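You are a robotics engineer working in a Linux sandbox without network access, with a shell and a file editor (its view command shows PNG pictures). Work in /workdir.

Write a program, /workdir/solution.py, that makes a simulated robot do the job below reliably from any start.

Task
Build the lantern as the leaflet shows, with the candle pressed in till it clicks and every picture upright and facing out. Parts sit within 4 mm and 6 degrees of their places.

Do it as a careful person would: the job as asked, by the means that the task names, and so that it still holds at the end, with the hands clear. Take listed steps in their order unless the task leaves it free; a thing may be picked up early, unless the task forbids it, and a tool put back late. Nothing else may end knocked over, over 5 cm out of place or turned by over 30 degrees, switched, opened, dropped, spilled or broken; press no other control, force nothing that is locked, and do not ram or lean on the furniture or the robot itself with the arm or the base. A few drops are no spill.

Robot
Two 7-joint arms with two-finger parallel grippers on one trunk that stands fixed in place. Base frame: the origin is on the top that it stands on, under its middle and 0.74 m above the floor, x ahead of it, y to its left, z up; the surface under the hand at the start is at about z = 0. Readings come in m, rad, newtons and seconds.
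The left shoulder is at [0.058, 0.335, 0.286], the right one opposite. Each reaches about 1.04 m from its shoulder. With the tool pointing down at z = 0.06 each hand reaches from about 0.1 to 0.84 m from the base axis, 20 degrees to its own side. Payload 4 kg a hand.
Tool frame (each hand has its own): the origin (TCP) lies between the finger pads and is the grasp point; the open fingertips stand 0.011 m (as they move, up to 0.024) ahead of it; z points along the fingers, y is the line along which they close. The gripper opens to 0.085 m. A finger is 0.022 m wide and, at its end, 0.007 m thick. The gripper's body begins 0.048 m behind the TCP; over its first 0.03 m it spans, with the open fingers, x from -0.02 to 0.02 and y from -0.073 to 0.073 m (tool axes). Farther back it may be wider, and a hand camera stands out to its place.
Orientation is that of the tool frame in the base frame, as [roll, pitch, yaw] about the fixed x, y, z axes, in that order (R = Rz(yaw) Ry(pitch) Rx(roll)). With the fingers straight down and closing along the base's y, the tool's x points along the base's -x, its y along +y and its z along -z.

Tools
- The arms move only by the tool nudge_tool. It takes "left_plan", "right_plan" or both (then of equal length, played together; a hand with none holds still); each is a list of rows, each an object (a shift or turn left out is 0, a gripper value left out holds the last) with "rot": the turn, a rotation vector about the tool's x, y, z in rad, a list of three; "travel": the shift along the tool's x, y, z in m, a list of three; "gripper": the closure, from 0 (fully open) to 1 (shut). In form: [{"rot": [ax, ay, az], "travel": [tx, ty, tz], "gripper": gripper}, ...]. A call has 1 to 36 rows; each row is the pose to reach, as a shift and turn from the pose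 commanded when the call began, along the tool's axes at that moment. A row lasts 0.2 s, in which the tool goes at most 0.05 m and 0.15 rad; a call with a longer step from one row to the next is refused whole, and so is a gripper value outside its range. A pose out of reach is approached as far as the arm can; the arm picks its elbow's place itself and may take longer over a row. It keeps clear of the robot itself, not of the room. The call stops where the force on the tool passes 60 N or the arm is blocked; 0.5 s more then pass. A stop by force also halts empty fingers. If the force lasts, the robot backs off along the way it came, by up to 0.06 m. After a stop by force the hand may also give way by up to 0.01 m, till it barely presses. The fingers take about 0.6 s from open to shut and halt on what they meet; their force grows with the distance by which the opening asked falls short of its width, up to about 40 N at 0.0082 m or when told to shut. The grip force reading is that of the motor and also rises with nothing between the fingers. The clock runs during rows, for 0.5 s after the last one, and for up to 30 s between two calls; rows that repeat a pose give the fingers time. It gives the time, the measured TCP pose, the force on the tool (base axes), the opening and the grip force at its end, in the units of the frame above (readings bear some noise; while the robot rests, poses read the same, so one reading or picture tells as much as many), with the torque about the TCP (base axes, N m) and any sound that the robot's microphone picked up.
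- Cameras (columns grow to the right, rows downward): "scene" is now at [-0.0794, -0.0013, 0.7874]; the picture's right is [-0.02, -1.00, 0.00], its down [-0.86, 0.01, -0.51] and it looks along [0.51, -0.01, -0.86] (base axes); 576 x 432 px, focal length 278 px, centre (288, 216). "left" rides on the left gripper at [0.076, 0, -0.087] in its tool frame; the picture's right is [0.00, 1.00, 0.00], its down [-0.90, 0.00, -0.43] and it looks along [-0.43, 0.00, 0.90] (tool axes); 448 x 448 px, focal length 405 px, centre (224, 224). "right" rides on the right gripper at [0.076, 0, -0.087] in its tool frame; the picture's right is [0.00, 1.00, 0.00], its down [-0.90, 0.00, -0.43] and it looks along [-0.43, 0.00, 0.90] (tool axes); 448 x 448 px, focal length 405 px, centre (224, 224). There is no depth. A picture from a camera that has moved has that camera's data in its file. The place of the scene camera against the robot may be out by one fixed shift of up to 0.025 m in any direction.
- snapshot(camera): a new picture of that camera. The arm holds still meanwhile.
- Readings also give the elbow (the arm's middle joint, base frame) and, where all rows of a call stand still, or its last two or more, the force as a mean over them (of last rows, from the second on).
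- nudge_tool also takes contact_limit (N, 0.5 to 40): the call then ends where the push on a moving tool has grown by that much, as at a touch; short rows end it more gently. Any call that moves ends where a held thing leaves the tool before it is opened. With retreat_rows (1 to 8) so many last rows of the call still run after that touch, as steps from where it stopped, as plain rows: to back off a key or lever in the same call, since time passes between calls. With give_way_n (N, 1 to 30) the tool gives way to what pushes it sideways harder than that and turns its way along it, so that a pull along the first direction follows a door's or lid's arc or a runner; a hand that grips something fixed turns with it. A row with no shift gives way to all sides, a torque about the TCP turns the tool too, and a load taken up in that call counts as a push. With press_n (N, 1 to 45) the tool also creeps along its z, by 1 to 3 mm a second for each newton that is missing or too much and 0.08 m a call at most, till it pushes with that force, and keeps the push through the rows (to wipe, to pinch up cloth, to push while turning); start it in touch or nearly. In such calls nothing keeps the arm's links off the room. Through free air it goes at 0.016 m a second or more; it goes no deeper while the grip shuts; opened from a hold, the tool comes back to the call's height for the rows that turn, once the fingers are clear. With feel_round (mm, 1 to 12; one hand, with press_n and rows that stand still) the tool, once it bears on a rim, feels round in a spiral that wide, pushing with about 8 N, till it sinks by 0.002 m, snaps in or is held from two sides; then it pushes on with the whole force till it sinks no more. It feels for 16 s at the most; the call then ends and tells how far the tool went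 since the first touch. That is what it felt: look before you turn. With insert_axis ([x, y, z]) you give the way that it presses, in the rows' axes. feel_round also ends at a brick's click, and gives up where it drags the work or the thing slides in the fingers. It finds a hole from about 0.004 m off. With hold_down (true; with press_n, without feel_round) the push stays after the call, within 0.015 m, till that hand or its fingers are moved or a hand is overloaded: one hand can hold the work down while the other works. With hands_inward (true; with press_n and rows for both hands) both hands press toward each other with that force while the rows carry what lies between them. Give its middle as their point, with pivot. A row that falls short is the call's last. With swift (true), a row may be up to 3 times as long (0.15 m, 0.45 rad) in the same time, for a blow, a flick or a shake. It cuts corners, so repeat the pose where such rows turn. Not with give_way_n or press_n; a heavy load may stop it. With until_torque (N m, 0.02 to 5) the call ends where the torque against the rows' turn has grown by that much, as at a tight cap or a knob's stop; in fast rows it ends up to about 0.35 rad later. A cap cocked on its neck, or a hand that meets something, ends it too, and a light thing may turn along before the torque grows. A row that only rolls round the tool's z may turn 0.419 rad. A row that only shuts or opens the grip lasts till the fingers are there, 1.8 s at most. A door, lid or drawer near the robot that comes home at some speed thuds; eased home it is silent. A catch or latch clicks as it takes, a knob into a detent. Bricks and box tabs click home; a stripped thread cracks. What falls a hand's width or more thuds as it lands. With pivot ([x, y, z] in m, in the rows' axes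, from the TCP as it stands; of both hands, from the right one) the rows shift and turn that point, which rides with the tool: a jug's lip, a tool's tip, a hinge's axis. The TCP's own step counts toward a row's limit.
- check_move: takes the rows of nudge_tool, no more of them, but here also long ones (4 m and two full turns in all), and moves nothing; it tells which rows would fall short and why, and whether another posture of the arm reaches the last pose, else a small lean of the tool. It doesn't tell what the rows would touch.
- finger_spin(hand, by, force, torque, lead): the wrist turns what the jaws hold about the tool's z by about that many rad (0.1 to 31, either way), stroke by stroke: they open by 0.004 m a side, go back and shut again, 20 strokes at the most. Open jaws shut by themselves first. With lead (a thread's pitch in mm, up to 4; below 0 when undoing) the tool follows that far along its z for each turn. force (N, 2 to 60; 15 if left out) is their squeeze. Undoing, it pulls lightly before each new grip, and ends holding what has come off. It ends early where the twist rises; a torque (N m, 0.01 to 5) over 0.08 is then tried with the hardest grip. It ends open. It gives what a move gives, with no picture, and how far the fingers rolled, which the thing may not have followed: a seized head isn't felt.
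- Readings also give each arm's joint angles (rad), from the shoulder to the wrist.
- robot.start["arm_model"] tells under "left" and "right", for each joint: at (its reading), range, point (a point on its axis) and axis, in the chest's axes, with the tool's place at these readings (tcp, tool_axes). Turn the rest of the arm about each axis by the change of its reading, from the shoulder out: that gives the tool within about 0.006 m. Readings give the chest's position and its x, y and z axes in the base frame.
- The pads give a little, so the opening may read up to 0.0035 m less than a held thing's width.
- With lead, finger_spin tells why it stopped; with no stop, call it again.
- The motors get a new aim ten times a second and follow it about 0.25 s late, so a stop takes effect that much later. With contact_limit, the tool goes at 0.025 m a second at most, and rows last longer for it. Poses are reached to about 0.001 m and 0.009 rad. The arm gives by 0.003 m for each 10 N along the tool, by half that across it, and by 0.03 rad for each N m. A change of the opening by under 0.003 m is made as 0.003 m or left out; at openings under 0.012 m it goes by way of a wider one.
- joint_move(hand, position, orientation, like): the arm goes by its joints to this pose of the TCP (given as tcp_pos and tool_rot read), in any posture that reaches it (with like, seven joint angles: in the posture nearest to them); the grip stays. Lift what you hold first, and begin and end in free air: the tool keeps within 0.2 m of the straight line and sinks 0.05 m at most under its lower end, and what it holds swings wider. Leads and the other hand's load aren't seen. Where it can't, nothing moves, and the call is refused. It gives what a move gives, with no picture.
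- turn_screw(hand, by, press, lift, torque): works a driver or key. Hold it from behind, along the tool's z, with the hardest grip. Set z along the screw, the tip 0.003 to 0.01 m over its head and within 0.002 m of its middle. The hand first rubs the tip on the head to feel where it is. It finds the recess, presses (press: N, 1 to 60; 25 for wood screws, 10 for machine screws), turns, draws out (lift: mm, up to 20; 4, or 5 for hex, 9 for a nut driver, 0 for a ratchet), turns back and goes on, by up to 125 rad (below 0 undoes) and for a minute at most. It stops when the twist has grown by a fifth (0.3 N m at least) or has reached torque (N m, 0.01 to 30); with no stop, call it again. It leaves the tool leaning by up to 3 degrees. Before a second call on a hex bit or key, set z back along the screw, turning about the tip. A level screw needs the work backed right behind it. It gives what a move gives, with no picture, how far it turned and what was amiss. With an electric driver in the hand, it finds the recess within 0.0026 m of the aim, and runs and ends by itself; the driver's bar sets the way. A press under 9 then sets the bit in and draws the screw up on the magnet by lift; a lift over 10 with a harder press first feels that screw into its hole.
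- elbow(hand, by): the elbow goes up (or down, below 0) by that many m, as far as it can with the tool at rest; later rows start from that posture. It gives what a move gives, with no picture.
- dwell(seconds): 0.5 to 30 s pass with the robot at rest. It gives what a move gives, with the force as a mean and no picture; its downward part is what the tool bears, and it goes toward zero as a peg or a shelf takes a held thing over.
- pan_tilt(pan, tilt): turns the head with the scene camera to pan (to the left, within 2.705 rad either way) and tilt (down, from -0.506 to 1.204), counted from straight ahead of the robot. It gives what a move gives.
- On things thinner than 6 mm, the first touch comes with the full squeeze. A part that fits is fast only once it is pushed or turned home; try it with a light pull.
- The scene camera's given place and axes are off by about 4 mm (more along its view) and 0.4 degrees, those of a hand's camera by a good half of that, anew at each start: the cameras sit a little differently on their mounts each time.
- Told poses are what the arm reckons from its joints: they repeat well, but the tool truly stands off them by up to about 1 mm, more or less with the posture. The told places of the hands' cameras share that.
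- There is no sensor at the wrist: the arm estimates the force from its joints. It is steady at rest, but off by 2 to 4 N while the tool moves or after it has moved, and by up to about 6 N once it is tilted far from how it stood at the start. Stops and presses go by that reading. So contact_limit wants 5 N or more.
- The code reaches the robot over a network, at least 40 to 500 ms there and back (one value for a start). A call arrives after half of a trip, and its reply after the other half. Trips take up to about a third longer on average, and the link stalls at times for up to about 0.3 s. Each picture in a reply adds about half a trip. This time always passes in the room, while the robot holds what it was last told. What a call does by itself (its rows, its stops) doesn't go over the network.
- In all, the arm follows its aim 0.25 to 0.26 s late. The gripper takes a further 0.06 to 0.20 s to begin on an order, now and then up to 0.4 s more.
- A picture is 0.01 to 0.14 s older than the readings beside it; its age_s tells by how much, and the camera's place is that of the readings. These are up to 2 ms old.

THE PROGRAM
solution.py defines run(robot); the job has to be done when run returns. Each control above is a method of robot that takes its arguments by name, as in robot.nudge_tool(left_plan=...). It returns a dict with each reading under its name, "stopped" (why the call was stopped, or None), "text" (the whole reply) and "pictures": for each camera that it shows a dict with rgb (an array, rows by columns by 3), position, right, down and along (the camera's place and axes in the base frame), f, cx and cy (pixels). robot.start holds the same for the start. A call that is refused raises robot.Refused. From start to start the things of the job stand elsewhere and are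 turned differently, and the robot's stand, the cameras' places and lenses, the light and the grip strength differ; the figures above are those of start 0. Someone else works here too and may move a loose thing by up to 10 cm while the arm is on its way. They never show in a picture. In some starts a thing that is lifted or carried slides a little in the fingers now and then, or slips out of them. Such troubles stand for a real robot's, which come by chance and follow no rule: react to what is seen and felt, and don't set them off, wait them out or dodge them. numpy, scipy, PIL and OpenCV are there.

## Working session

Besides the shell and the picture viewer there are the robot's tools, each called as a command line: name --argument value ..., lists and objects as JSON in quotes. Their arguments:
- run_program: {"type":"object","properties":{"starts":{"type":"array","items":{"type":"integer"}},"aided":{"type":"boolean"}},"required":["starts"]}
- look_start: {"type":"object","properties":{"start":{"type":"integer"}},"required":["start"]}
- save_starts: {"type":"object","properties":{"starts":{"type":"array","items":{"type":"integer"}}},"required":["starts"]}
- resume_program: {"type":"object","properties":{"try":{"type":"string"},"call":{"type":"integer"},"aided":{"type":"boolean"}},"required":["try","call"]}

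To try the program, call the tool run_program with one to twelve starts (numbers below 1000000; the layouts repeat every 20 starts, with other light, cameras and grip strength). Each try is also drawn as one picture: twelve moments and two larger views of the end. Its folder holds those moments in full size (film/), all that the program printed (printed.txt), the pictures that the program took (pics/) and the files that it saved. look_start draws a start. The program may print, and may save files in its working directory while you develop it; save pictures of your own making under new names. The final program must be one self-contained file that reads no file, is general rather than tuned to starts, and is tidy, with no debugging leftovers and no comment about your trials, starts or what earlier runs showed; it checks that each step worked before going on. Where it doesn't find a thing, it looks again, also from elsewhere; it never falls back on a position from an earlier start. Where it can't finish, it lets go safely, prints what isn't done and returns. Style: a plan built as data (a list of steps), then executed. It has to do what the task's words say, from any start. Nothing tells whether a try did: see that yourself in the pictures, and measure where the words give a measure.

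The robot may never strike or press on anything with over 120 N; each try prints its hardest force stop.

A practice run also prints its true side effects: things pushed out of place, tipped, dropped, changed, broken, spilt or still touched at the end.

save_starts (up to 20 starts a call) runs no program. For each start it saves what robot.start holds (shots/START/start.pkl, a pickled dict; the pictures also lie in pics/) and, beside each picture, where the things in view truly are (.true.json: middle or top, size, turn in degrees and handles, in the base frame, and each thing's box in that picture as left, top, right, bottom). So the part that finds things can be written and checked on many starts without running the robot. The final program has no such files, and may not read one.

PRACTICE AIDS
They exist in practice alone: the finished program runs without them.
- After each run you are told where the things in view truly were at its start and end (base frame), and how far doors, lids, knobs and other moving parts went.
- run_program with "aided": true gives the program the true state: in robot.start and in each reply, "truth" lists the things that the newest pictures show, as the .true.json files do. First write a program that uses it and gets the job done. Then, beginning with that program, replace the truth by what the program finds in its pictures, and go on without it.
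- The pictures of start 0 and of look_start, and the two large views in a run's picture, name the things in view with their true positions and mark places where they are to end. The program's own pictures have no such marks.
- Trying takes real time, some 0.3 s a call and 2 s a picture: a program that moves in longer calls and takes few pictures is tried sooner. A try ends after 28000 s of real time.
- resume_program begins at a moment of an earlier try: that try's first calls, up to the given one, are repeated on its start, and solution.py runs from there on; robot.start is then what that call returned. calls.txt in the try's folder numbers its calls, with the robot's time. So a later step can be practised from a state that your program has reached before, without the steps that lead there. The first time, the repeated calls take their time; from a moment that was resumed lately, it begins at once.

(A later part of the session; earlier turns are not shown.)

```bash
cd /workdir; sed -n 350,700p src/e_job.py
```

```text
    def choose(self, part, step):
        """The easiest way to take a part, to set it in or to pass it on; or None."""
        options = []
        for arm, grip in itertools.product(self.arms, part.kind.grips):
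            tool = part.pose @ grip.pose
            if lean(tool) < 1.1:
                alike = [norm(apply(T, WRIST) - apply(tool, WRIST)) < (0.08 if a is arm else 0.04)
                         and T[:3, 0] @ tool[:3, 0] > 0 for a, T in part.tries]
                cost = (grip.cost + 4 * lean(tool) + 0.1 * abs(arm.swing(tool)[1])
                        - 5 * arm.side * (tool[1, 3] + 0.05) + 3 * sum(alike))
                for tight in (False, True):
                    options.append((cost + 2 * tight + PASSING_COST, arm, grip, tight, False))
                    if part.oriented and lean(grip.pose) < 1.0:
                        options.append((cost + 2 * tight + 4 * lean(grip.pose), arm, grip, tight, True))
        takes = lru_cache(maxsize=None)(lambda arm, grip, tight: self.can_take(arm, part, grip, tight))
        passes = lru_cache(maxsize=None)(lambda arm, grip: self.meeting(arm, part, step, grip.pose, grip.width))
        for _, arm, grip, tight, direct in sorted(options, key=lambda option: option[0]):
            if takes(arm, grip, tight):
                seat = self.seating(arm, part, step, grip) if direct else None
                if seat is not None if direct else passes(arm, grip):
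                    return Choice(arm, grip, seat)
        return None

    # ------------------------------------------------------------ handling a part

    def take(self, part, arm, grip):
        """Look at a part from close by, and close the fingers on it."""
        giver = self.other(arm)
        if not giver.held:
            giver.park()
        above = part.pose @ grip.pose @ shift(z=-APPROACH)
        arm.jump(above @ shift(z=-APPROACH))
        arm.set_opening(grip.opening)
        arm.glide(above @ shift(z=-APPROACH))
        arm.glide(above)
        view, spread = arm.look(), [0.0015, 0.0015, 0.0005, 0.005, 0.005, 0.02]
        fits = [fit([part], [view], self.scenery(arm, part), shift(*part.middle), spread, reaches)
                for reaches in ((6, 4, 3, 2), (14, 9, 5, 3, 2))]
        move, share = max(fits, key=lambda entry: entry[1])
        if share < GOOD_FIT:
            part.lost = not giver.held
            raise Mishap(f"the {part.kind.name} is not where it was")
        part.pose = move @ part.pose
        tool = part.pose @ grip.pose
        arm.glide(tool @ shift(z=-0.03))
        arm.feel(0.03 * tool[:3, 2], 10)
        if norm(arm.tool[:3, 3] - tool[:3, 3]) < 0.004:
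            arm.set_opening(0.0)
        if arm.opening < 0.001 or abs(arm.opening - grip.width) > 0.004:
            arm.set_opening(grip.opening)
            arm.glide(arm.aim @ shift(z=-APPROACH))
            part.lost = not giver.held
            raise Mishap(f"the fingers missed the {part.kind.name}")
        off = inv(arm.tool) @ tool
        arm.grasp = shift(off[0, 3], 0, off[2, 3]) @ turn(y=rotvec(off)[1]) @ inv(grip.pose)
        arm.held, arm.held_width = part, arm.opening
        arm.pickup = arm.aim if part.pose[2, 2] > 0.99 and not giver.held else None

    def measure_grasp(self, arm, view):
        """Measure how the held part sits in the fingers; it may have slid. A panel shows only its edge."""
        part, tool = arm.held, arm.tool
        if part.kind.name == "panel":
            return
        others, results = self.scenery(arm, part), []
        for slide in np.array([0, 3, 6, 9, 12, 16, 20, -3, -6, -10]) * MM:
            guess = Thing(part.shape, shift(z=-slide) @ tool @ arm.grasp)
            spread = [0.0005, 0.0003, 0.002, 0.005, 0.005, 0.01]
            move, share = fit([guess], [view], others, tool, spread, (5, 3, 2))
            results.append((share - abs(slide), move @ guess.pose))
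        share, pose = max(results, key=lambda result: result[0])
        if share > 0.3:
            part.pose, arm.grasp = pose, inv(tool) @ pose

    def draw_out(self, arm):
        """Lift the part just taken out of whatever it stands in."""
        axis = arm.held.pose[:3, 2]
        arm.slide(0.028 * (axis if axis[2] > 0.98 else np.array([0, 0, 1])), step=0.01)

    def carry(self, arm, goal):
        """Bring the held part over a tool pose, no higher than it takes to clear everything."""
        part = arm.held
        obstacles = self.obstacles(arm, part) + [self.board]
        for height in np.arange(goal[2, 3], 0.32, 0.01):
            start, end = raised(arm.aim, height), raised(goal, height)
            way = [start, *arm.route(start, end, 0.02)]
            if all(gap([Thing(part.shape, T @ arm.grasp), *hand(T, arm.opening)], obstacles) > 0.018
                   for T in way) and arm.reaches(*way):
                arm.glide(start)
                self.measure_grasp(arm, arm.look())
                return arm.glide(end)
        return arm.jump(goal)

    def pass_over(self, part, step, giver):
        """Hold the part out, and let the other hand look at it and take it by its top."""
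        taker = self.other(giver)
        for _ in range(3):
            taker.park()
            meeting = self.meeting(giver, part, step, inv(giver.grasp), giver.opening)
            if not meeting:
                break
            pose, choice = meeting
            giver.jump(pose @ inv(giver.grasp))
            giver.glide(pose @ inv(giver.grasp))
            views = taker.look_from(taker.vantages(part.middle, 0.25, 4, self.obstacles(taker), pose @ choice.grip.pose))
            share, seen = polish(part.shape, part.pose, views, giver.hand)
            if share < 0.55:
                found = recognise(part.kind, views, giver.hand, grid(part.middle, 0.04, 0.04), False, 1, share + 0.1)
                seen, part.oriented = (found[0], part.kind.name != "panel") if found else (seen, part.oriented)
            upright = None if part.oriented else read_picture(seen, views, giver.hand)
            part.pose, part.oriented = (seen, part.oriented) if upright is None else (upright, True)
            giver.grasp = inv(giver.tool) @ part.pose
            if part.oriented and norm(rotvec(inv(pose) @ part.pose)) < 0.3 and self.can_take(taker, part, choice.grip, True):
                self.take(part, taker, choice.grip)
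                giver.held = None
                giver.set_opening(giver.opening + 0.012)
                giver.glide(giver.aim @ shift(z=-0.12))
                giver.park()
                return choice
        raise Mishap(f"the hands could not pass the {part.kind.name} over")

    def dislodge(self, part):
        """Drag a part that no hand can get at into the open, with the shut fingertips pressed on it."""
        others = self.obstacles(self.arms[0], part)

        def room(way):
            gaps = np.array([Thing(part.shape, shift(*s * way) @ part.pose).gap(others) for s in (0.2, 0.4, 0.7, 1)])
            return np.minimum(gaps, 5 * gaps).clip(max=0.03).sum()

        ways = sorted((0.04 * turn(z=angle)[:3, 0] for angle in TWELFTHS), key=room, reverse=True)
        arms = sorted(self.arms, key=lambda a: -a.side * (part.middle[1] + 0.05))
        for way, tilt, up, angle in itertools.product(ways[:5], (0, 0.35, 0.7), (0, 0.25, -0.25), TWELFTHS):
            spot = apply(part.pose, part.shape.middle * [1, 1, 1 + 2 * up])
            tool = shift(*spot) @ turn(z=angle) @ DOWN @ turn(y=tilt) @ shift(z=-fingertip(0))
            while gap(hand(tool, 0), [part]) < 0:
                tool = shift(z=0.002) @ tool
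            for arm in arms:
                if all(self.is_clear(arm, part, shift(*s * way) @ tool, 0, 2 * MM) for s in (0, 0.5, 1)) \
                        and arm.reaches(tool, raised(tool, TRAVEL), shift(*way) @ tool):
                    self.other(arm).park()
                    arm.jump(tool)
                    arm.set_opening(0.0)
                    arm.glide(shift(z=0.02) @ tool)
                    arm.feel([0, 0, -0.035], 6)
                    arm.slide([0, 0, -0.0015])
                    arm.feel(way, 14)
                    return arm.rise()

    def fetch(self, part, step):
        """Get a part into a hand, in a grip from which it can be set in."""
        if not part.oriented and abs(part.pose[2, 0]) < 0.9:
            self.note(part, part.pose, self.look_round(part.middle, 0.28, 4))
        choice = self.choose(part, step)
        if not choice:
            part.lost = True
            self.dislodge(part)
            raise Mishap(f"no hand could get at the {part.kind.name}")
        part.tries += ((choice.arm, part.pose @ choice.grip.pose),)
        self.take(part, choice.arm, choice.grip)
        self.draw_out(choice.arm)
        return self.pass_over(part, step, choice.arm) if choice.seat is None else choice

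    def take_aim(self, arm):
        """Measure the held part and the base in one picture."""
        view = arm.look()
        self.measure_grasp(arm, view)
        return self.follow_base([view], arm.held)

    def set_in(self, part, arm, seat):
        """Carry the held part to its seat and push it in."""
        kind, self.link.clicked = part.kind, False

        def hovering():
            return self.base.pose @ shift(z=kind.lead + HOVER) @ seat @ inv(arm.grasp)

        def height():
            return (part.pose - self.base.pose @ seat)[2, 3]

        self.carry(arm, hovering())
        if not self.take_aim(arm):
            arm.park()
            self.find_lantern(self.other(arm))
            self.carry(arm, hovering())
            self.take_aim(arm)
        for offset in TRIAL_OFFSETS:
            arm.glide(hovering(), step=0.02)
            self.take_aim(arm)
            arm.glide(shift(*np.multiply(offset, MM), -0.004) @ hovering())
            arm.feel([0, 0, -height() - kind.depth], kind.push)
            if height() > 0.002:
                self.measure_grasp(arm, arm.look())
            if height() < 0.45 * kind.lead or (kind.name == "candle" and self.link.clicked):
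                return
            arm.slide([0, 0, kind.lead + HOVER - height()], step=0.01)
        raise Mishap(f"the {kind.name} would not go in")

    def let_go(self, arm):
        """Open the fingers and lift them clear."""
        arm.held = None
        arm.set_opening(arm.opening + 0.014)
        arm.slide([0, 0, 0.03], step=0.01)
        arm.slide([0, 0, 0.07])

    def height_over_seat(self, part, seat, views):
        """How high the pictures show a part over its seat, or None if they don't show it there."""
        self.follow_base(views, part)
        frame, results = self.base.pose @ seat, []
        play = 0.002 if part.kind.name == "roof" else 0.0004
        for height in np.arange(0, min(part.kind.lead + 0.002, 0.04), 0.003):
            guess = Thing(part.shape, shift(z=height) @ frame)
            move, share = fit([guess], views, self.things(part), guess.pose, [play, play, 0.002, 0.01, 0.01, 0.02])
            results.append((share - min(15 * height, 0.1), move @ guess.pose))
        share, pose = max(results, key=lambda result: result[0])
        off = inv(frame) @ pose
        return off[2, 3] if share > GOOD_FIT and norm(off[:2, 3]) < 0.003 and norm(rotvec(off)) < 0.05 else None

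    def is_framed(self, part, seat, views):
        """Whether a panel shows its picture upright to the outside, between posts that stand straight."""
        pose = self.base.pose @ seat
        seen, others = read_picture(pose, views, self.things(part)), self.things(part) + [Thing(PANEL, pose)]
        for post in [t for t in self.built if t.shape is POST and norm((t.pose - pose)[:2, 3]) < 0.05]:
            move, share = fit([post], views, [t for t in others if t is not post], post.pose,
                              [0.0005] * 3 + [0.03] * 3, (10, 7, 5, 3, 2))
            if share < 0.5 or norm(rotvec(move)[:2]) > 0.045:
                return False
        return seen is not None and np.allclose(seen, pose)

    def press(self, part, seat):
        """Press a part home with the fingertips."""
        opening = 0.016 if part.kind.name == "candle" else 0.0
        crown = self.base.pose @ seat @ shift(z=part.kind.crown + fingertip(opening))
        for arm, angle in itertools.product(self.arms, QUARTERS):
            tool = crown @ turn(z=angle) @ DOWN
            if arm.reaches(tool, raised(tool, TRAVEL)) and self.is_clear(arm, part, tool, opening, 2 * MM):
                self.other(arm).park()
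                arm.jump(tool)
                arm.set_opening(opening)
                arm.glide(shift(z=0.05) @ tool)
                arm.feel([0, 0, -0.065], part.kind.push + 8)
                return arm.rise()

    def sits(self, part, seat, views):
        """Whether the pictures show a part home in its seat; the candle must have clicked."""
        height = self.height_over_seat(part, seat, views)
        return (height is not None and height < 0.002
                and (part.kind.name != "candle" or self.link.clicked)
                and (part.kind.name != "panel" or self.is_framed(part, seat, views)))

    def secure(self, part, seat):
        """Look at a seat from all round and, if the part stands high in it, press it home. Tells whether it sits."""
        middle = apply(self.base.pose @ seat, part.shape.middle)
        views = self.look_round(middle, 0.3, 4)
        if self.sits(part, seat, views):
            return True
        height = self.height_over_seat(part, seat, views)
        if height is None or (height < 0.002 and part.kind.name != "candle"):
            return False
        self.press(part, seat)
        return self.sits(part, seat, self.look_round(middle, 0.3, 4))

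    def put_down(self, arm):
        """Return the held part to where it stood, or else lay it on a free part of the board."""
        part, others = arm.held, self.obstacles(arm, arm.held)
        tool = turn(z=heading(arm.aim)) @ DOWN
        height = BOARD_TOP - apply(tool @ arm.grasp, part.shape.skin)[:, 2].min()
        places = [shift(x, y, height) @ tool for x, y, _ in self.spots(self.board.middle, 0.4)[::37]]
        places.sort(key=lambda T: -Thing(part.shape, T @ arm.grasp).gap(others))
        for place in [arm.pickup] * (arm.pickup is not None) + places:
            if arm.reaches(place, raised(place, TRAVEL)):
                arm.jump(place)
                arm.glide(shift(z=0.1) @ place)
                arm.feel([0, 0, -0.1], 8)
                part.lost = True
                return self.let_go(arm)

    def clear_hands(self):
        """Put down whatever is held, and lift both hands."""
        for arm in sorted(self.arms, key=lambda a: a.held is not None):
            try:
                if arm.held:
                    self.other(arm).park()
                    self.put_down(arm)
                arm.rise()
            except Mishap as mishap:
                print(f"While clearing the hands, {mishap}.")

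    # ------------------------------------------------------------ the steps

    def place(self, part, step):
        """One go at a step. Tells whether the part sits."""
        if any(arm.held for arm in self.arms):
            raise Mishap("a hand is not free")
        if part.lost and part.tries and norm((part.pose - self.base.pose @ step.seat)[:2, 3]) < 0.02:
            if self.secure(part, step.seat):
                return True
        if part.lost:
            self.find_again(part)
        choice = self.fetch(part, step)
        arm = choice.arm
        self.set_in(part, arm, choice.seat)
        self.let_go(arm)
        aside = shift(*0.07 * (self.base.pose @ step.seat)[:3, 0] * (part.kind.name == "panel")) @ arm.aim
        if arm.reaches(aside):
            arm.glide(aside)
        part.lost = True
        return self.sits(part, choice.seat, [arm.look()]) or self.secure(part, choice.seat)

    def perform(self, step):
        part = min((p for p in self.loose if p.kind.name == step.kind),
                   key=lambda p: (p.lost, norm(p.middle - self.base.middle)))
        if self.persist(step.name, lambda: self.place(part, step)):
            self.loose.remove(part)
            self.built.append(Thing(part.shape, self.base.pose @ step.seat, part.colour))

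    def persist(self, name, action):
        """Repeat an action till it works, clearing up after each mishap."""
        for _ in range(ATTEMPTS):
            try:
                if action():
                    return True
                print(f"{name}: it does not sit as it should.")
            except Mishap as mishap:
                print(f"{name}: {mishap}.")
            self.clear_hands()
        raise Stuck(f"{name} failed {ATTEMPTS} times")


def run(robot):
    builder, undone = Builder(robot), list(PLAN)
    try:
        builder.persist("survey", builder.survey)
        while undone:
            builder.perform(undone[0])
            undone.pop(0)
    except Stuck as reason:
        print(f"Stopped: {reason}. Not done: {', '.join(step.name for step in undone)}.")
        builder.clear_hands()
    else:
        print("The lantern is built.")
    for arm in builder.arms:
        try:
            if not arm.held:
                arm.park()
        except Mishap as mishap:
            print(f"While parking, {mishap}.")
```

```bash
cd /workdir; cat src/c_vision.py; cat dev/tail.py dev/cfg.py dev/hook.py dev/lg.sh
```

```text
# ---------------------------------------------------------------- seeing

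class View:
    """One picture. With an arm, it takes that arm's camera correction and is partly hidden by its fingers."""

    def __init__(self, picture, arm=None):
        axes = np.array([picture[k] for k in ("right", "down", "along")]).T
        self.told = shift(*picture["position"]) @ turn(*rotvec(axes))
        self.arm = arm
        self.fingers = [fingers(arm.tool, arm.opening)] if arm else []
        self.f, self.centre = picture["f"], np.array([picture["cx"], picture["cy"]]) - 0.5
        rgb = cv2.GaussianBlur(np.asarray(picture["rgb"], np.float32), (0, 0), 0.8)
        self.size = np.array(rgb.shape[1::-1])
        self.contrast = rgb @ np.float32([[0.3, 1.5, 0], [0.4, -1.5, 0.7], [0.3, 0, -0.7]])
        log = np.log(rgb + 8)
        tone = np.array([log[..., 0] - log[..., 1], log[..., 2] - log[..., 1], log.mean(2)])
        board = tone[0] < np.percentile(tone[0], 2) + 0.12
        red, blue, self.light = tone - np.median(tone[:, board], axis=1)[:, None, None]
        green = red < 0.1
        brown = ~green & (self.light < np.minimum(4 * red - 1.35, 0.35))
        self.colours = dict(green=green, brown=brown, white=~green & ~brown & (red - blue < 0.28))

    @property
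    def camera(self):
        return self.told @ self.arm.mount if self.arm else self.told

    def pixels(self, seen):
        """The pixels of points given in the camera's frame."""
        return self.f * seen[..., :2] / np.maximum(seen[..., 2:], 1e-3) + self.centre

    def project(self, points):
        return self.pixels(apply(inv(self.camera), points))

    def ground(self, pixels, height):
        """Where the sight lines through the pixels meet a level plane."""
        rays = np.c_[(pixels - self.centre) / self.f, np.ones(len(pixels))] @ self.camera[:3, :3].T
        return self.camera[:3, 3] + rays * (height - self.camera[2, 3]) / rays[:, 2:]

    def read(self, image, points):
        """The values of an image at the points' pixels; outside it, those of its rim."""
        at = np.clip(self.project(points) + 0.5, 0, self.size - 1).astype(int)
        return image[at[..., 1], at[..., 0]]

    def cover(self, things):
        """The pixels that the things may take up."""
        mask = np.zeros(self.light.shape, np.uint8)
        for thing in things:
            for corners in thing.shape.corners:
                seen = apply(inv(self.camera) @ thing.pose, corners)
                if seen[:, 2].max() > 0.01:
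                    outline = self.pixels(seen[seen[:, 2] > 0.01]).clip(-4000, 4000)
                    cv2.fillConvexPoly(mask, cv2.convexHull(np.int32(outline.round())), 1)
        return cv2.dilate(mask, np.ones((7, 7), np.uint8)) > 0

    def evidence(self, colour, others):
        """1 where something new has that colour, -1 where nothing has, 0 where that can't be told."""
        image = np.where(self.colours[colour], 1.0, np.where(self.cover(others), 0.0, -1.0))
        image[self.cover(self.fingers + [thing for thing in others if thing.colour == colour])] = 0
        image = cv2.GaussianBlur(np.float32(image), (0, 0), 1.0)
        image[[0, -1]] = image[:, [0, -1]] = 0
        return image

    def free(self, points, others):
        """Which points lie in the picture and behind none of the others."""
        at = self.project(points)
        free = (at > 4).all(1) & (at < self.size - 5).all(1)
        for other in self.fingers + list(others):
            local = inv(other.pose)
            free[free] = ~other.shape.hides(apply(local, self.camera[:3, 3]), apply(local, points[free]))
        return free

    def samples(self, things, others):
        """The points and runs of the things' edges that this picture should show."""
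        points, runs = [], []
        for thing in things:
            shape = thing.shape
            sight = (inv(thing.pose) @ self.camera)[:3, 3] - shape.points
            outline = (sight * shape.left).sum(1) * (sight * shape.right).sum(1) < 0
            points.append(apply(thing.pose, shape.points[outline]))
            runs.append(shape.runs[outline] @ thing.pose[:3, :3].T)
        points, runs = np.vstack(points), np.vstack(runs)
        free = self.free(points, [*things, *others])
        return points[free], runs[free]

    def match(self, points, runs, M, reach):
        """Find the picture's edge beside each sample; M takes the samples into the camera's frame."""
        at = self.pixels(apply(M, points))
        run = self.pixels(apply(M, points + runs)) - at
        length = norm(run) + 1e-9
        across = run[:, ::-1] * [1, -1] / length[:, None]
        steps = np.arange(-reach - 1, reach + 1.1, 0.5)
        profile = np.mean([cv2.remap(self.contrast, np.float32((at + s * run)[:, None] + steps[:, None] * across[:, None]),
                                     None, cv2.INTER_CUBIC, borderMode=cv2.BORDER_REPLICATE)
                           for s in (-0.3, 0.0, 0.3)], axis=0)
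        slope = norm(profile[:, 2:] - profile[:, :-2])
        before, here, after, steps = slope[:, :-2], slope[:, 1:-1], slope[:, 2:], steps[2:-2]
        merit = np.sqrt(here) * ((here >= before) & (here > after)) * np.exp(-(steps / reach) ** 2)
        best = np.arange(len(at)), merit.argmax(1)
        before, here, after = before[best], here[best], after[best]
        offset = steps[best[1]] + 0.25 * (after - before) / np.maximum(2 * here - before - after, 1e-6)
        length = np.minimum(length, 4.0) / 4
        weight = (merit[best] > 0) * np.clip((here - 2) / 6, 0, 1) * length
        return at + np.clip(offset, -reach, reach)[:, None] * across, across, weight, length


def adjust(things, views, others, to_camera, spread, reaches):
    """Find the numbers x, expected within spread, that lay the things' edges on those of the pictures.

    to_camera(x, view) takes the things into that camera's frame. Also gives the share of edges found.
    """
    spread = np.array(spread, float)
    x = np.zeros(len(spread))
    used = [(view, *view.samples(things, others)) for view in views]
    used = [entry for entry in used if len(entry[1]) >= 20]
    if not used:
        return x, 0.0
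    for reach in reaches:
        found = [view.match(points, runs, to_camera(x * spread, view), reach) for view, points, runs in used]
        target, across, weight, length = map(np.concatenate, zip(*found))

        def miss(x):
            at = [view.pixels(apply(to_camera(x * spread, view), points)) for view, points, _ in used]
            return ((np.vstack(at) - target) * across).sum(1)

        error = miss(x)
        slopes = np.stack([miss(x + 0.01 * unit) - error for unit in np.eye(len(x))], 1) / 0.01
        step = np.zeros(len(x))
        for scale in np.geomspace(reach / 2, 0.5 + reach / 10, 6):
            trust = weight / (1 + ((error + slopes @ step) / scale) ** 2)
            step = -np.linalg.solve(slopes.T * trust @ slopes + np.eye(len(x)), slopes.T @ (trust * error) + x)
        x += step
    return x * spread, float(weight @ np.exp(-miss(x) ** 2) / length.sum())


def fit(things, views, others, frame, spread, reaches=(5, 3, 2, 2)):
    """The move that lays the things, as one body, on the pictures, and the share of their edges found.

    spread holds the doubt in shift along and turn about the axes of frame.
    """
    back = inv(frame)
    x, share = adjust(things, views, others, lambda x, view: inv(view.camera) @ frame @ twist(x) @ back,
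                      spread, reaches)
    return frame @ twist(x) @ back, share


def grid(centre, radius, depth=0.0):
    """Points 5 mm apart round a centre, that far to the sides and that far up and down."""
    axes = [np.arange(-half, half + MM, 0.005) for half in (radius, radius, depth)]
    return centre + np.stack(np.meshgrid(*axes), -1).reshape(-1, 3)


@lru_cache(maxsize=None)
def probes(shape):
    """Points just inside a shape's surface, and points just outside it."""
    rng = np.random.default_rng(0)
    points = rng.uniform(shape.skin.min(0) - 7 * MM, shape.skin.max(0) + 7 * MM, (20000, 3))
    distance = shape.distance(points)
    return points[(distance < 0) & (distance > -4 * MM)][:100], points[(distance > 3 * MM) & (distance < 7 * MM)][:100]


def search(kind, views, others, spots, standing):
    """Likely poses of a part with its middle near one of the spots, best first, by its colour in the pictures."""
    rng = np.random.default_rng(0)
    shape = kind.shape
    maps = [(view, view.evidence(kind.colour, others)) for view in views]

    def merit(R, t):
        inside, outside = (points @ R.as_matrix().transpose(0, 2, 1) + t[:, None]
                           for points in np.subtract(probes(shape), shape.middle))
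        total = sum(view.read(image, inside).mean(1) - 0.5 * view.read(image, outside).clip(0).mean(1)
                    for view, image in maps)
        return total - len(maps) * np.maximum(0, -inside[..., 2].min(1)) / 0.01

    if standing:
        spots = spots * [1, 1, 0] + [0, 0, BOARD_TOP + shape.middle[2]]
    votes = np.array([view.read(cv2.dilate(image, np.ones((5, 5))), spots) for view, image in maps])
    spots = spots[(votes.min(0) > -0.5) & ((votes > 0.5).sum(0) >= min(2, len(maps)))]
    if not len(spots):
        return []
    count = min(40000, 60 * len(spots))
    t = spots[rng.integers(len(spots), size=count)]
    R = Rotation.from_rotvec(rng.uniform(-PI, PI, (count, 1)) * [0, 0, 1])
    if not standing:
        tips = np.where(rng.random((count, 1)) < 0.5, rng.choice(QUARTERS, (count, 1)), rng.uniform(0, PI, (count, 1)))
        spins = np.where(rng.random((count, 1)) < 0.6, 0.0, rng.uniform(-PI, PI, (count, 1)))
        R = R * Rotation.from_rotvec(tips * [0, 1, 0]) * Rotation.from_rotvec(spins * [0, 0, 1])
    scores = np.concatenate([merit(R[i:i + 2000], t[i:i + 2000]) for i in range(0, count, 2000)])
    chosen = []
    for i in np.argsort(-scores)[:5000]:
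        if len(chosen) < 60 and (norm(t[chosen] - t[i]) < 0.03).sum() < (3 if standing else 12):
            chosen.append(i)
    R, t, scores = R[chosen], t[chosen], scores[chosen]
    free = np.array([[1, 1, 0], [0, 0, 1]]) if standing else np.ones((2, 3))
    for size in np.geomspace(0.006, 0.0004, 150):
        moves = rng.normal(0, size, (2, len(t), 3)) * free[:, None] * (rng.random((2, len(t), 3)) < 0.5)
        R2, t2 = Rotation.from_rotvec(moves[1] * 30) * R, t + moves[0]
        scores2 = merit(R2, t2)
        better = scores2 > scores
        R = Rotation.from_quat(np.where(better[:, None], R2.as_quat(), R.as_quat()))
        t, scores = np.where(better[:, None], t2, t), np.maximum(scores, scores2)
    return [shift(*t[i]) @ turn(*R[int(i)].as_rotvec()) @ shift(*-shape.middle)
            for i in np.argsort(-scores) if scores[i] > 0.15]


def shows_holes(pose, view):
    """Whether a view shows the four dark post holes of a base at that pose."""
    holes = np.array([[x, y, 26] for x in (-HOLE, HOLE) for y in (-HOLE, HOLE)]) * MM
    dark = view.read(cv2.erode(view.light, np.ones((7, 7))), apply(pose, holes))
    return np.median(view.read(view.light, apply(pose, holes * [0.65, 0.65, 1])) - dark) > 0.6


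def motif_score(pose, view, others):
    """How well a view shows the motif, upright, on the x face of a panel at that pose: up to 1."""
    eye = (inv(pose) @ view.camera)[:3, 3] - PANEL.middle
    y, z = np.mgrid[-31:32:2, 15:80:2].reshape(2, -1)
    points = apply(pose, np.c_[np.full(len(y), 1.5), y, z] * MM)
    free = view.free(points, others)
    if eye[0] < 0.15 * norm(eye) or free.mean() < 0.4:
        return 0.0
    y, z = y[free], z[free]
    shading = np.linalg.qr(np.c_[y ** 0, y, z, z * z, z ** 3])[0]
    inks = [MOTIF[z + dz, y + dy + 40] for dy in (-2, 0, 2) for dz in (-3, 0, 3)]
    seen, *inks = (v - shading @ (shading.T @ v) for v in (-view.read(view.light, points[free]), *inks))
    return max(seen @ ink / norm(ink) for ink in inks) / np.hypot(norm(seen), 0.02 * np.sqrt(len(y)))


def read_picture(pose, views, others):
    """A panel's pose with its picture upright on its x face, or None if the picture isn't seen."""
    ways = [pose @ flip @ turn(z=a) for flip in (np.eye(4), shift(z=0.088) @ turn(x=PI)) for a in (0, PI)]
    scores = [max((motif_score(way, view, others) for view in views), default=0.0) for way in ways]
    return ways[np.argmax(scores)] if max(scores) > 0.33 else None


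# ======== dev only ========
import builtins, pickle, time, traceback, sys
from PIL import Image
np.set_printoptions(precision=4, suppress=True, linewidth=200)
_S = dict(n=0, t0=time.time(), truth=[], link=None)
def log(*a):
    with open('log.txt', 'a') as f: builtins.print(f"{_S['link'].readings['time_s'] if _S['link'] else 0:6.1f}", *a, file=f)
def print(*a):
    log('PRINT', *a); builtins.print(*a)
def mm(v): return np.round(np.array(v) * 1000, 1)
def desc(T): return f"{mm(T[:3, 3])} r{np.round(rotvec(T), 3)}"
_call = Link.call
def call(self, control, *a, **k):
    _S['link'] = self
    try: r = _call(self, control, *a, **k)
    except Mishap as m:
        log('    REFUSED', str(m)[:250], k.get('position', '')); raise
    _S['reply'] = r
    short = [l for l in r['text'].splitlines() if 'short' in l or 'reach' in l]
    if short: log('    SHORT', short[0][:250])
    heard = [l for l in r['text'].splitlines() if l.startswith('heard')]
    if r['stopped'] or heard: log('   ', control, str(r['stopped'])[:110], heard)
    return r
Link.call = call
_look = Arm.look
def look(self):
    v = _look(self); _S['n'] += 1; r = dict(_S['reply'])
    v.name = f"{_S['n']:03d}"; v.truth = r.get('truth', [])
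    r.update(tool=self.tool, opening=self.opening, mount=self.mount, why=sys._getframe(1).f_code.co_name)
    b = _S.get('b')
    if b: r['things'] = [(next((k for k, x in KINDS.items() if x.shape is t.shape), 'fix'), t.pose) for t in b.things()]
    pickle.dump(r, open(f'v_{v.name}.pkl', 'wb')); _S['view'] = v
    return v
Arm.look = look
def tr(name, near):
    c = [o for o in getattr(_S.get('view'), 'truth', []) if name in o['name']]
    if not c: return ''
    o = min(c, key=lambda o: norm(np.array(o['centre']) - near))
    return f"| true-est {mm(np.array(o['centre']) - near)} tilt {o['tilt']} yaw {o['yaw']}"
_fit = fit
def fit(things, views, others, frame, spread, reaches=(5, 3, 2, 2)):
    move, share = _fit(things, views, others, frame, spread, reaches)
    _S.setdefault('shares', []).append(round(share, 2)); _S.setdefault('tilts', []).append(round(float(norm(rotvec(move)[:2])), 3))
    return move, share
def wrapm(name, after):
    f = getattr(Builder, name)
    def g(self, *a, **k):
        _S['b'] = self; _S['shares'] = []
        pre = dict(base=self.base.pose.copy() if self.base else None, grasp=a[0].grasp if a and isinstance(a[0], Arm) else None, t=time.time())
        r = f(self, *a, **k)
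        after(self, r, pre, *a)
        return r
    setattr(Builder, name, g)
vn = lambda: getattr(_S.get('view'), 'name', '')
wrapm('calibrate', lambda b, r, p, arm: log('calib', arm.name, desc(arm.mount), 'base', desc(b.base.pose), tr('base', b.base.middle)))
wrapm('survey', lambda b, r, p: [log('board', desc(b.board.pose))] + [log('part', x.kind.name, desc(x.pose), 'lost' * x.lost, 'unread' * (not x.oriented)) for x in b.loose])
wrapm('follow_base', lambda b, r, p, *a: log('   base', vn(), _S['shares'], mm(b.base.pose[:2, 3] - p['base'][:2, 3]), round(rotvec(b.base.pose)[2], 4), tr('base', b.base.middle)))
wrapm('measure_grasp', lambda b, r, p, arm, v: log('   grasp', vn(), max(_S['shares'], default=0), 'foot', mm(arm.grasp[:3, 3]), 'd', mm((arm.grasp - p['grasp'])[:3, 3]), mm(rotvec(arm.grasp @ inv(p['grasp']))), tr(arm.held.kind.name, arm.held.middle)))
wrapm('take', lambda b, r, p, part, arm, grip: log('take', part.kind.name, arm.name, vn(), _S['shares'], 'head', round(heading(arm.tool), 2), 'lean', round(lean(arm.tool), 2), 'glean', round(lean(grip.pose), 2), 'w', arm.opening, b.link.readings[arm.name + '_grasp_force'], desc(part.pose), tr(part.kind.name, part.middle)))
wrapm('set_in', lambda b, r, p, part, arm, seat: log('set', part.kind.name, 'head', round(heading(arm.tool), 2), 'off', mm((part.pose - b.base.pose @ seat)[:3, 3]), 'F', b.link.readings[arm.name + '_wrist_force']))
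wrapm('height_over_seat', lambda b, r, p, part, *a: log('seat', part.kind.name, vn(), _S['shares'][1:4], None if r is None else mm(r), tr(part.kind.name, part.middle)))
wrapm('find_again', lambda b, r, p, part: log('found', part.kind.name, vn(), max(_S['shares']), desc(part.pose), 'up', np.round(part.pose[:3, 2], 2), 'x', np.round(part.pose[:3, 0], 2), part.oriented, tr(part.kind.name, part.middle), round(time.time() - p['t'])))
_ltm = motif_score
def motif_score(*a):
    r = _ltm(*a); _S.setdefault('motif', []).append(round(float(r), 2)); return r
_rp = read_picture
def read_picture(pose, views, others):
    _S['motif'] = []; r = _rp(pose, views, others)
    log('   motif', np.array(_S['motif']).reshape(4, -1).max(1, initial=0)); return r
wrapm('is_framed', lambda b, r, p, *a: log('   framed', r, _S['shares'], _S['tilts'][-2:]))
wrapm('press', lambda b, r, p, part, *a: log('PRESSED', part.kind.name))
wrapm('put_down', lambda b, r, p, *a: log('PUT DOWN'))
wrapm('dislodge', lambda b, r, p, *a: log('DISLODGED', [mm(x.tool[:3, 3]) for x in b.arms]))
wrapm('choose', lambda b, r, p, part, step: r and (r.grip.cost or r.seat is None) and log('choose', r.arm.name, 'pass' * (r.seat is None), 'cost', round(r.grip.cost, 2), desc(r.grip.pose), 'w', r.grip.width, round(time.time() - p['t'])))
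_polish = polish
def polish(shape, pose, views, others):
    s, P = _polish(shape, pose, views, others); log('   polish', vn(), len(views), round(s, 2), desc(inv(pose) @ P)); return s, P
wrapm('find_lantern', lambda b, r, p, *a: log('LANTERN FOUND', desc(b.base.pose)))
_run = run
def run(robot):
    try: _run(robot)
    except Exception:
        log(traceback.format_exc()); builtins.print(traceback.format_exc()[-500:])
    log('real', round(time.time() - _S['t0']))
SEED = 0
DROPS = dict(candle=1, post=0, panel=4, roof=1)

# ======== dev only: forced drops ========
_rng = None
_carry = Builder.carry
def carry(self, arm, goal):
    global _rng
    if _rng is None: _rng = np.random.default_rng(int(self.link.robot.start['pictures']['scene']['rgb'].sum()) + SEED)
    part = arm.held; name = part.kind.name
    if sys._getframe(1).f_code.co_name == 'set_in' and DROPS.get(name, 0) > 0 and not getattr(part, 'dropped', False):
        DROPS[name] -= 1; part.dropped = True; _S['drop'] = _rng.uniform(0.0, 1.05)
    return _carry(self, arm, goal)
Builder.carry = carry
_glide = Arm.glide
def glide(self, goal, step=0.03):
    if _S.get('drop') is not None and self.held and norm((goal - self.aim)[:2, 3]) > 0.02:
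        poses = self.route(self.aim, goal, step); k = int(_S['drop'] * len(poses)); _S['drop'] = None
        poses = (poses + [poses[-1]] * 4)[:k + 2]
        rows = [{"travel": m[:3, 3].tolist(), "rot": rotvec(m).tolist()} for m in (inv(self.aim) @ T for T in poses)]
        rows[k]['gripper'] = float(1 - min((self.opening + 0.007) / 0.085, 1))
        self.link.call('nudge_tool', **{self.name + '_plan': rows[:36]}); self.aim = self.tool
        self.link.call('dwell', seconds=0.5)
        self.set_opening(0.0)
        log('DROP', self.held.kind.name, 'row', k, 'at', mm(self.tool[:3, 3]), self.opening)
        self.check_hold()
    return _glide(self, goal, step)
Arm.glide = glide
ATTEMPTS = 5
_perform = Builder.perform
def perform(self, step):
    part = min((p for p in self.loose if p.kind.name == step.kind), key=lambda p: (p.lost, norm(p.middle - self.base.middle)))
    try: _perform(self, step)
    except Stuck as s:
        print('SKIP', s)
        if step.kind == 'post': raise
        self.loose.remove(part); self.fixtures.append(Thing(part.shape, part.pose, part.colour))
Builder.perform = perform
#!/bin/sh
# filtered log
grep -v "grasp\|  base\|part \|calib\|motif\|force on the tool\|seat \|set \|take post" /workdir/runs/$1*/log.txt | sed 's/the commanded pose is now the measured one//; s/true-est/t-e/; s/  */ /g' | cut -c1-${2:-190}
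```

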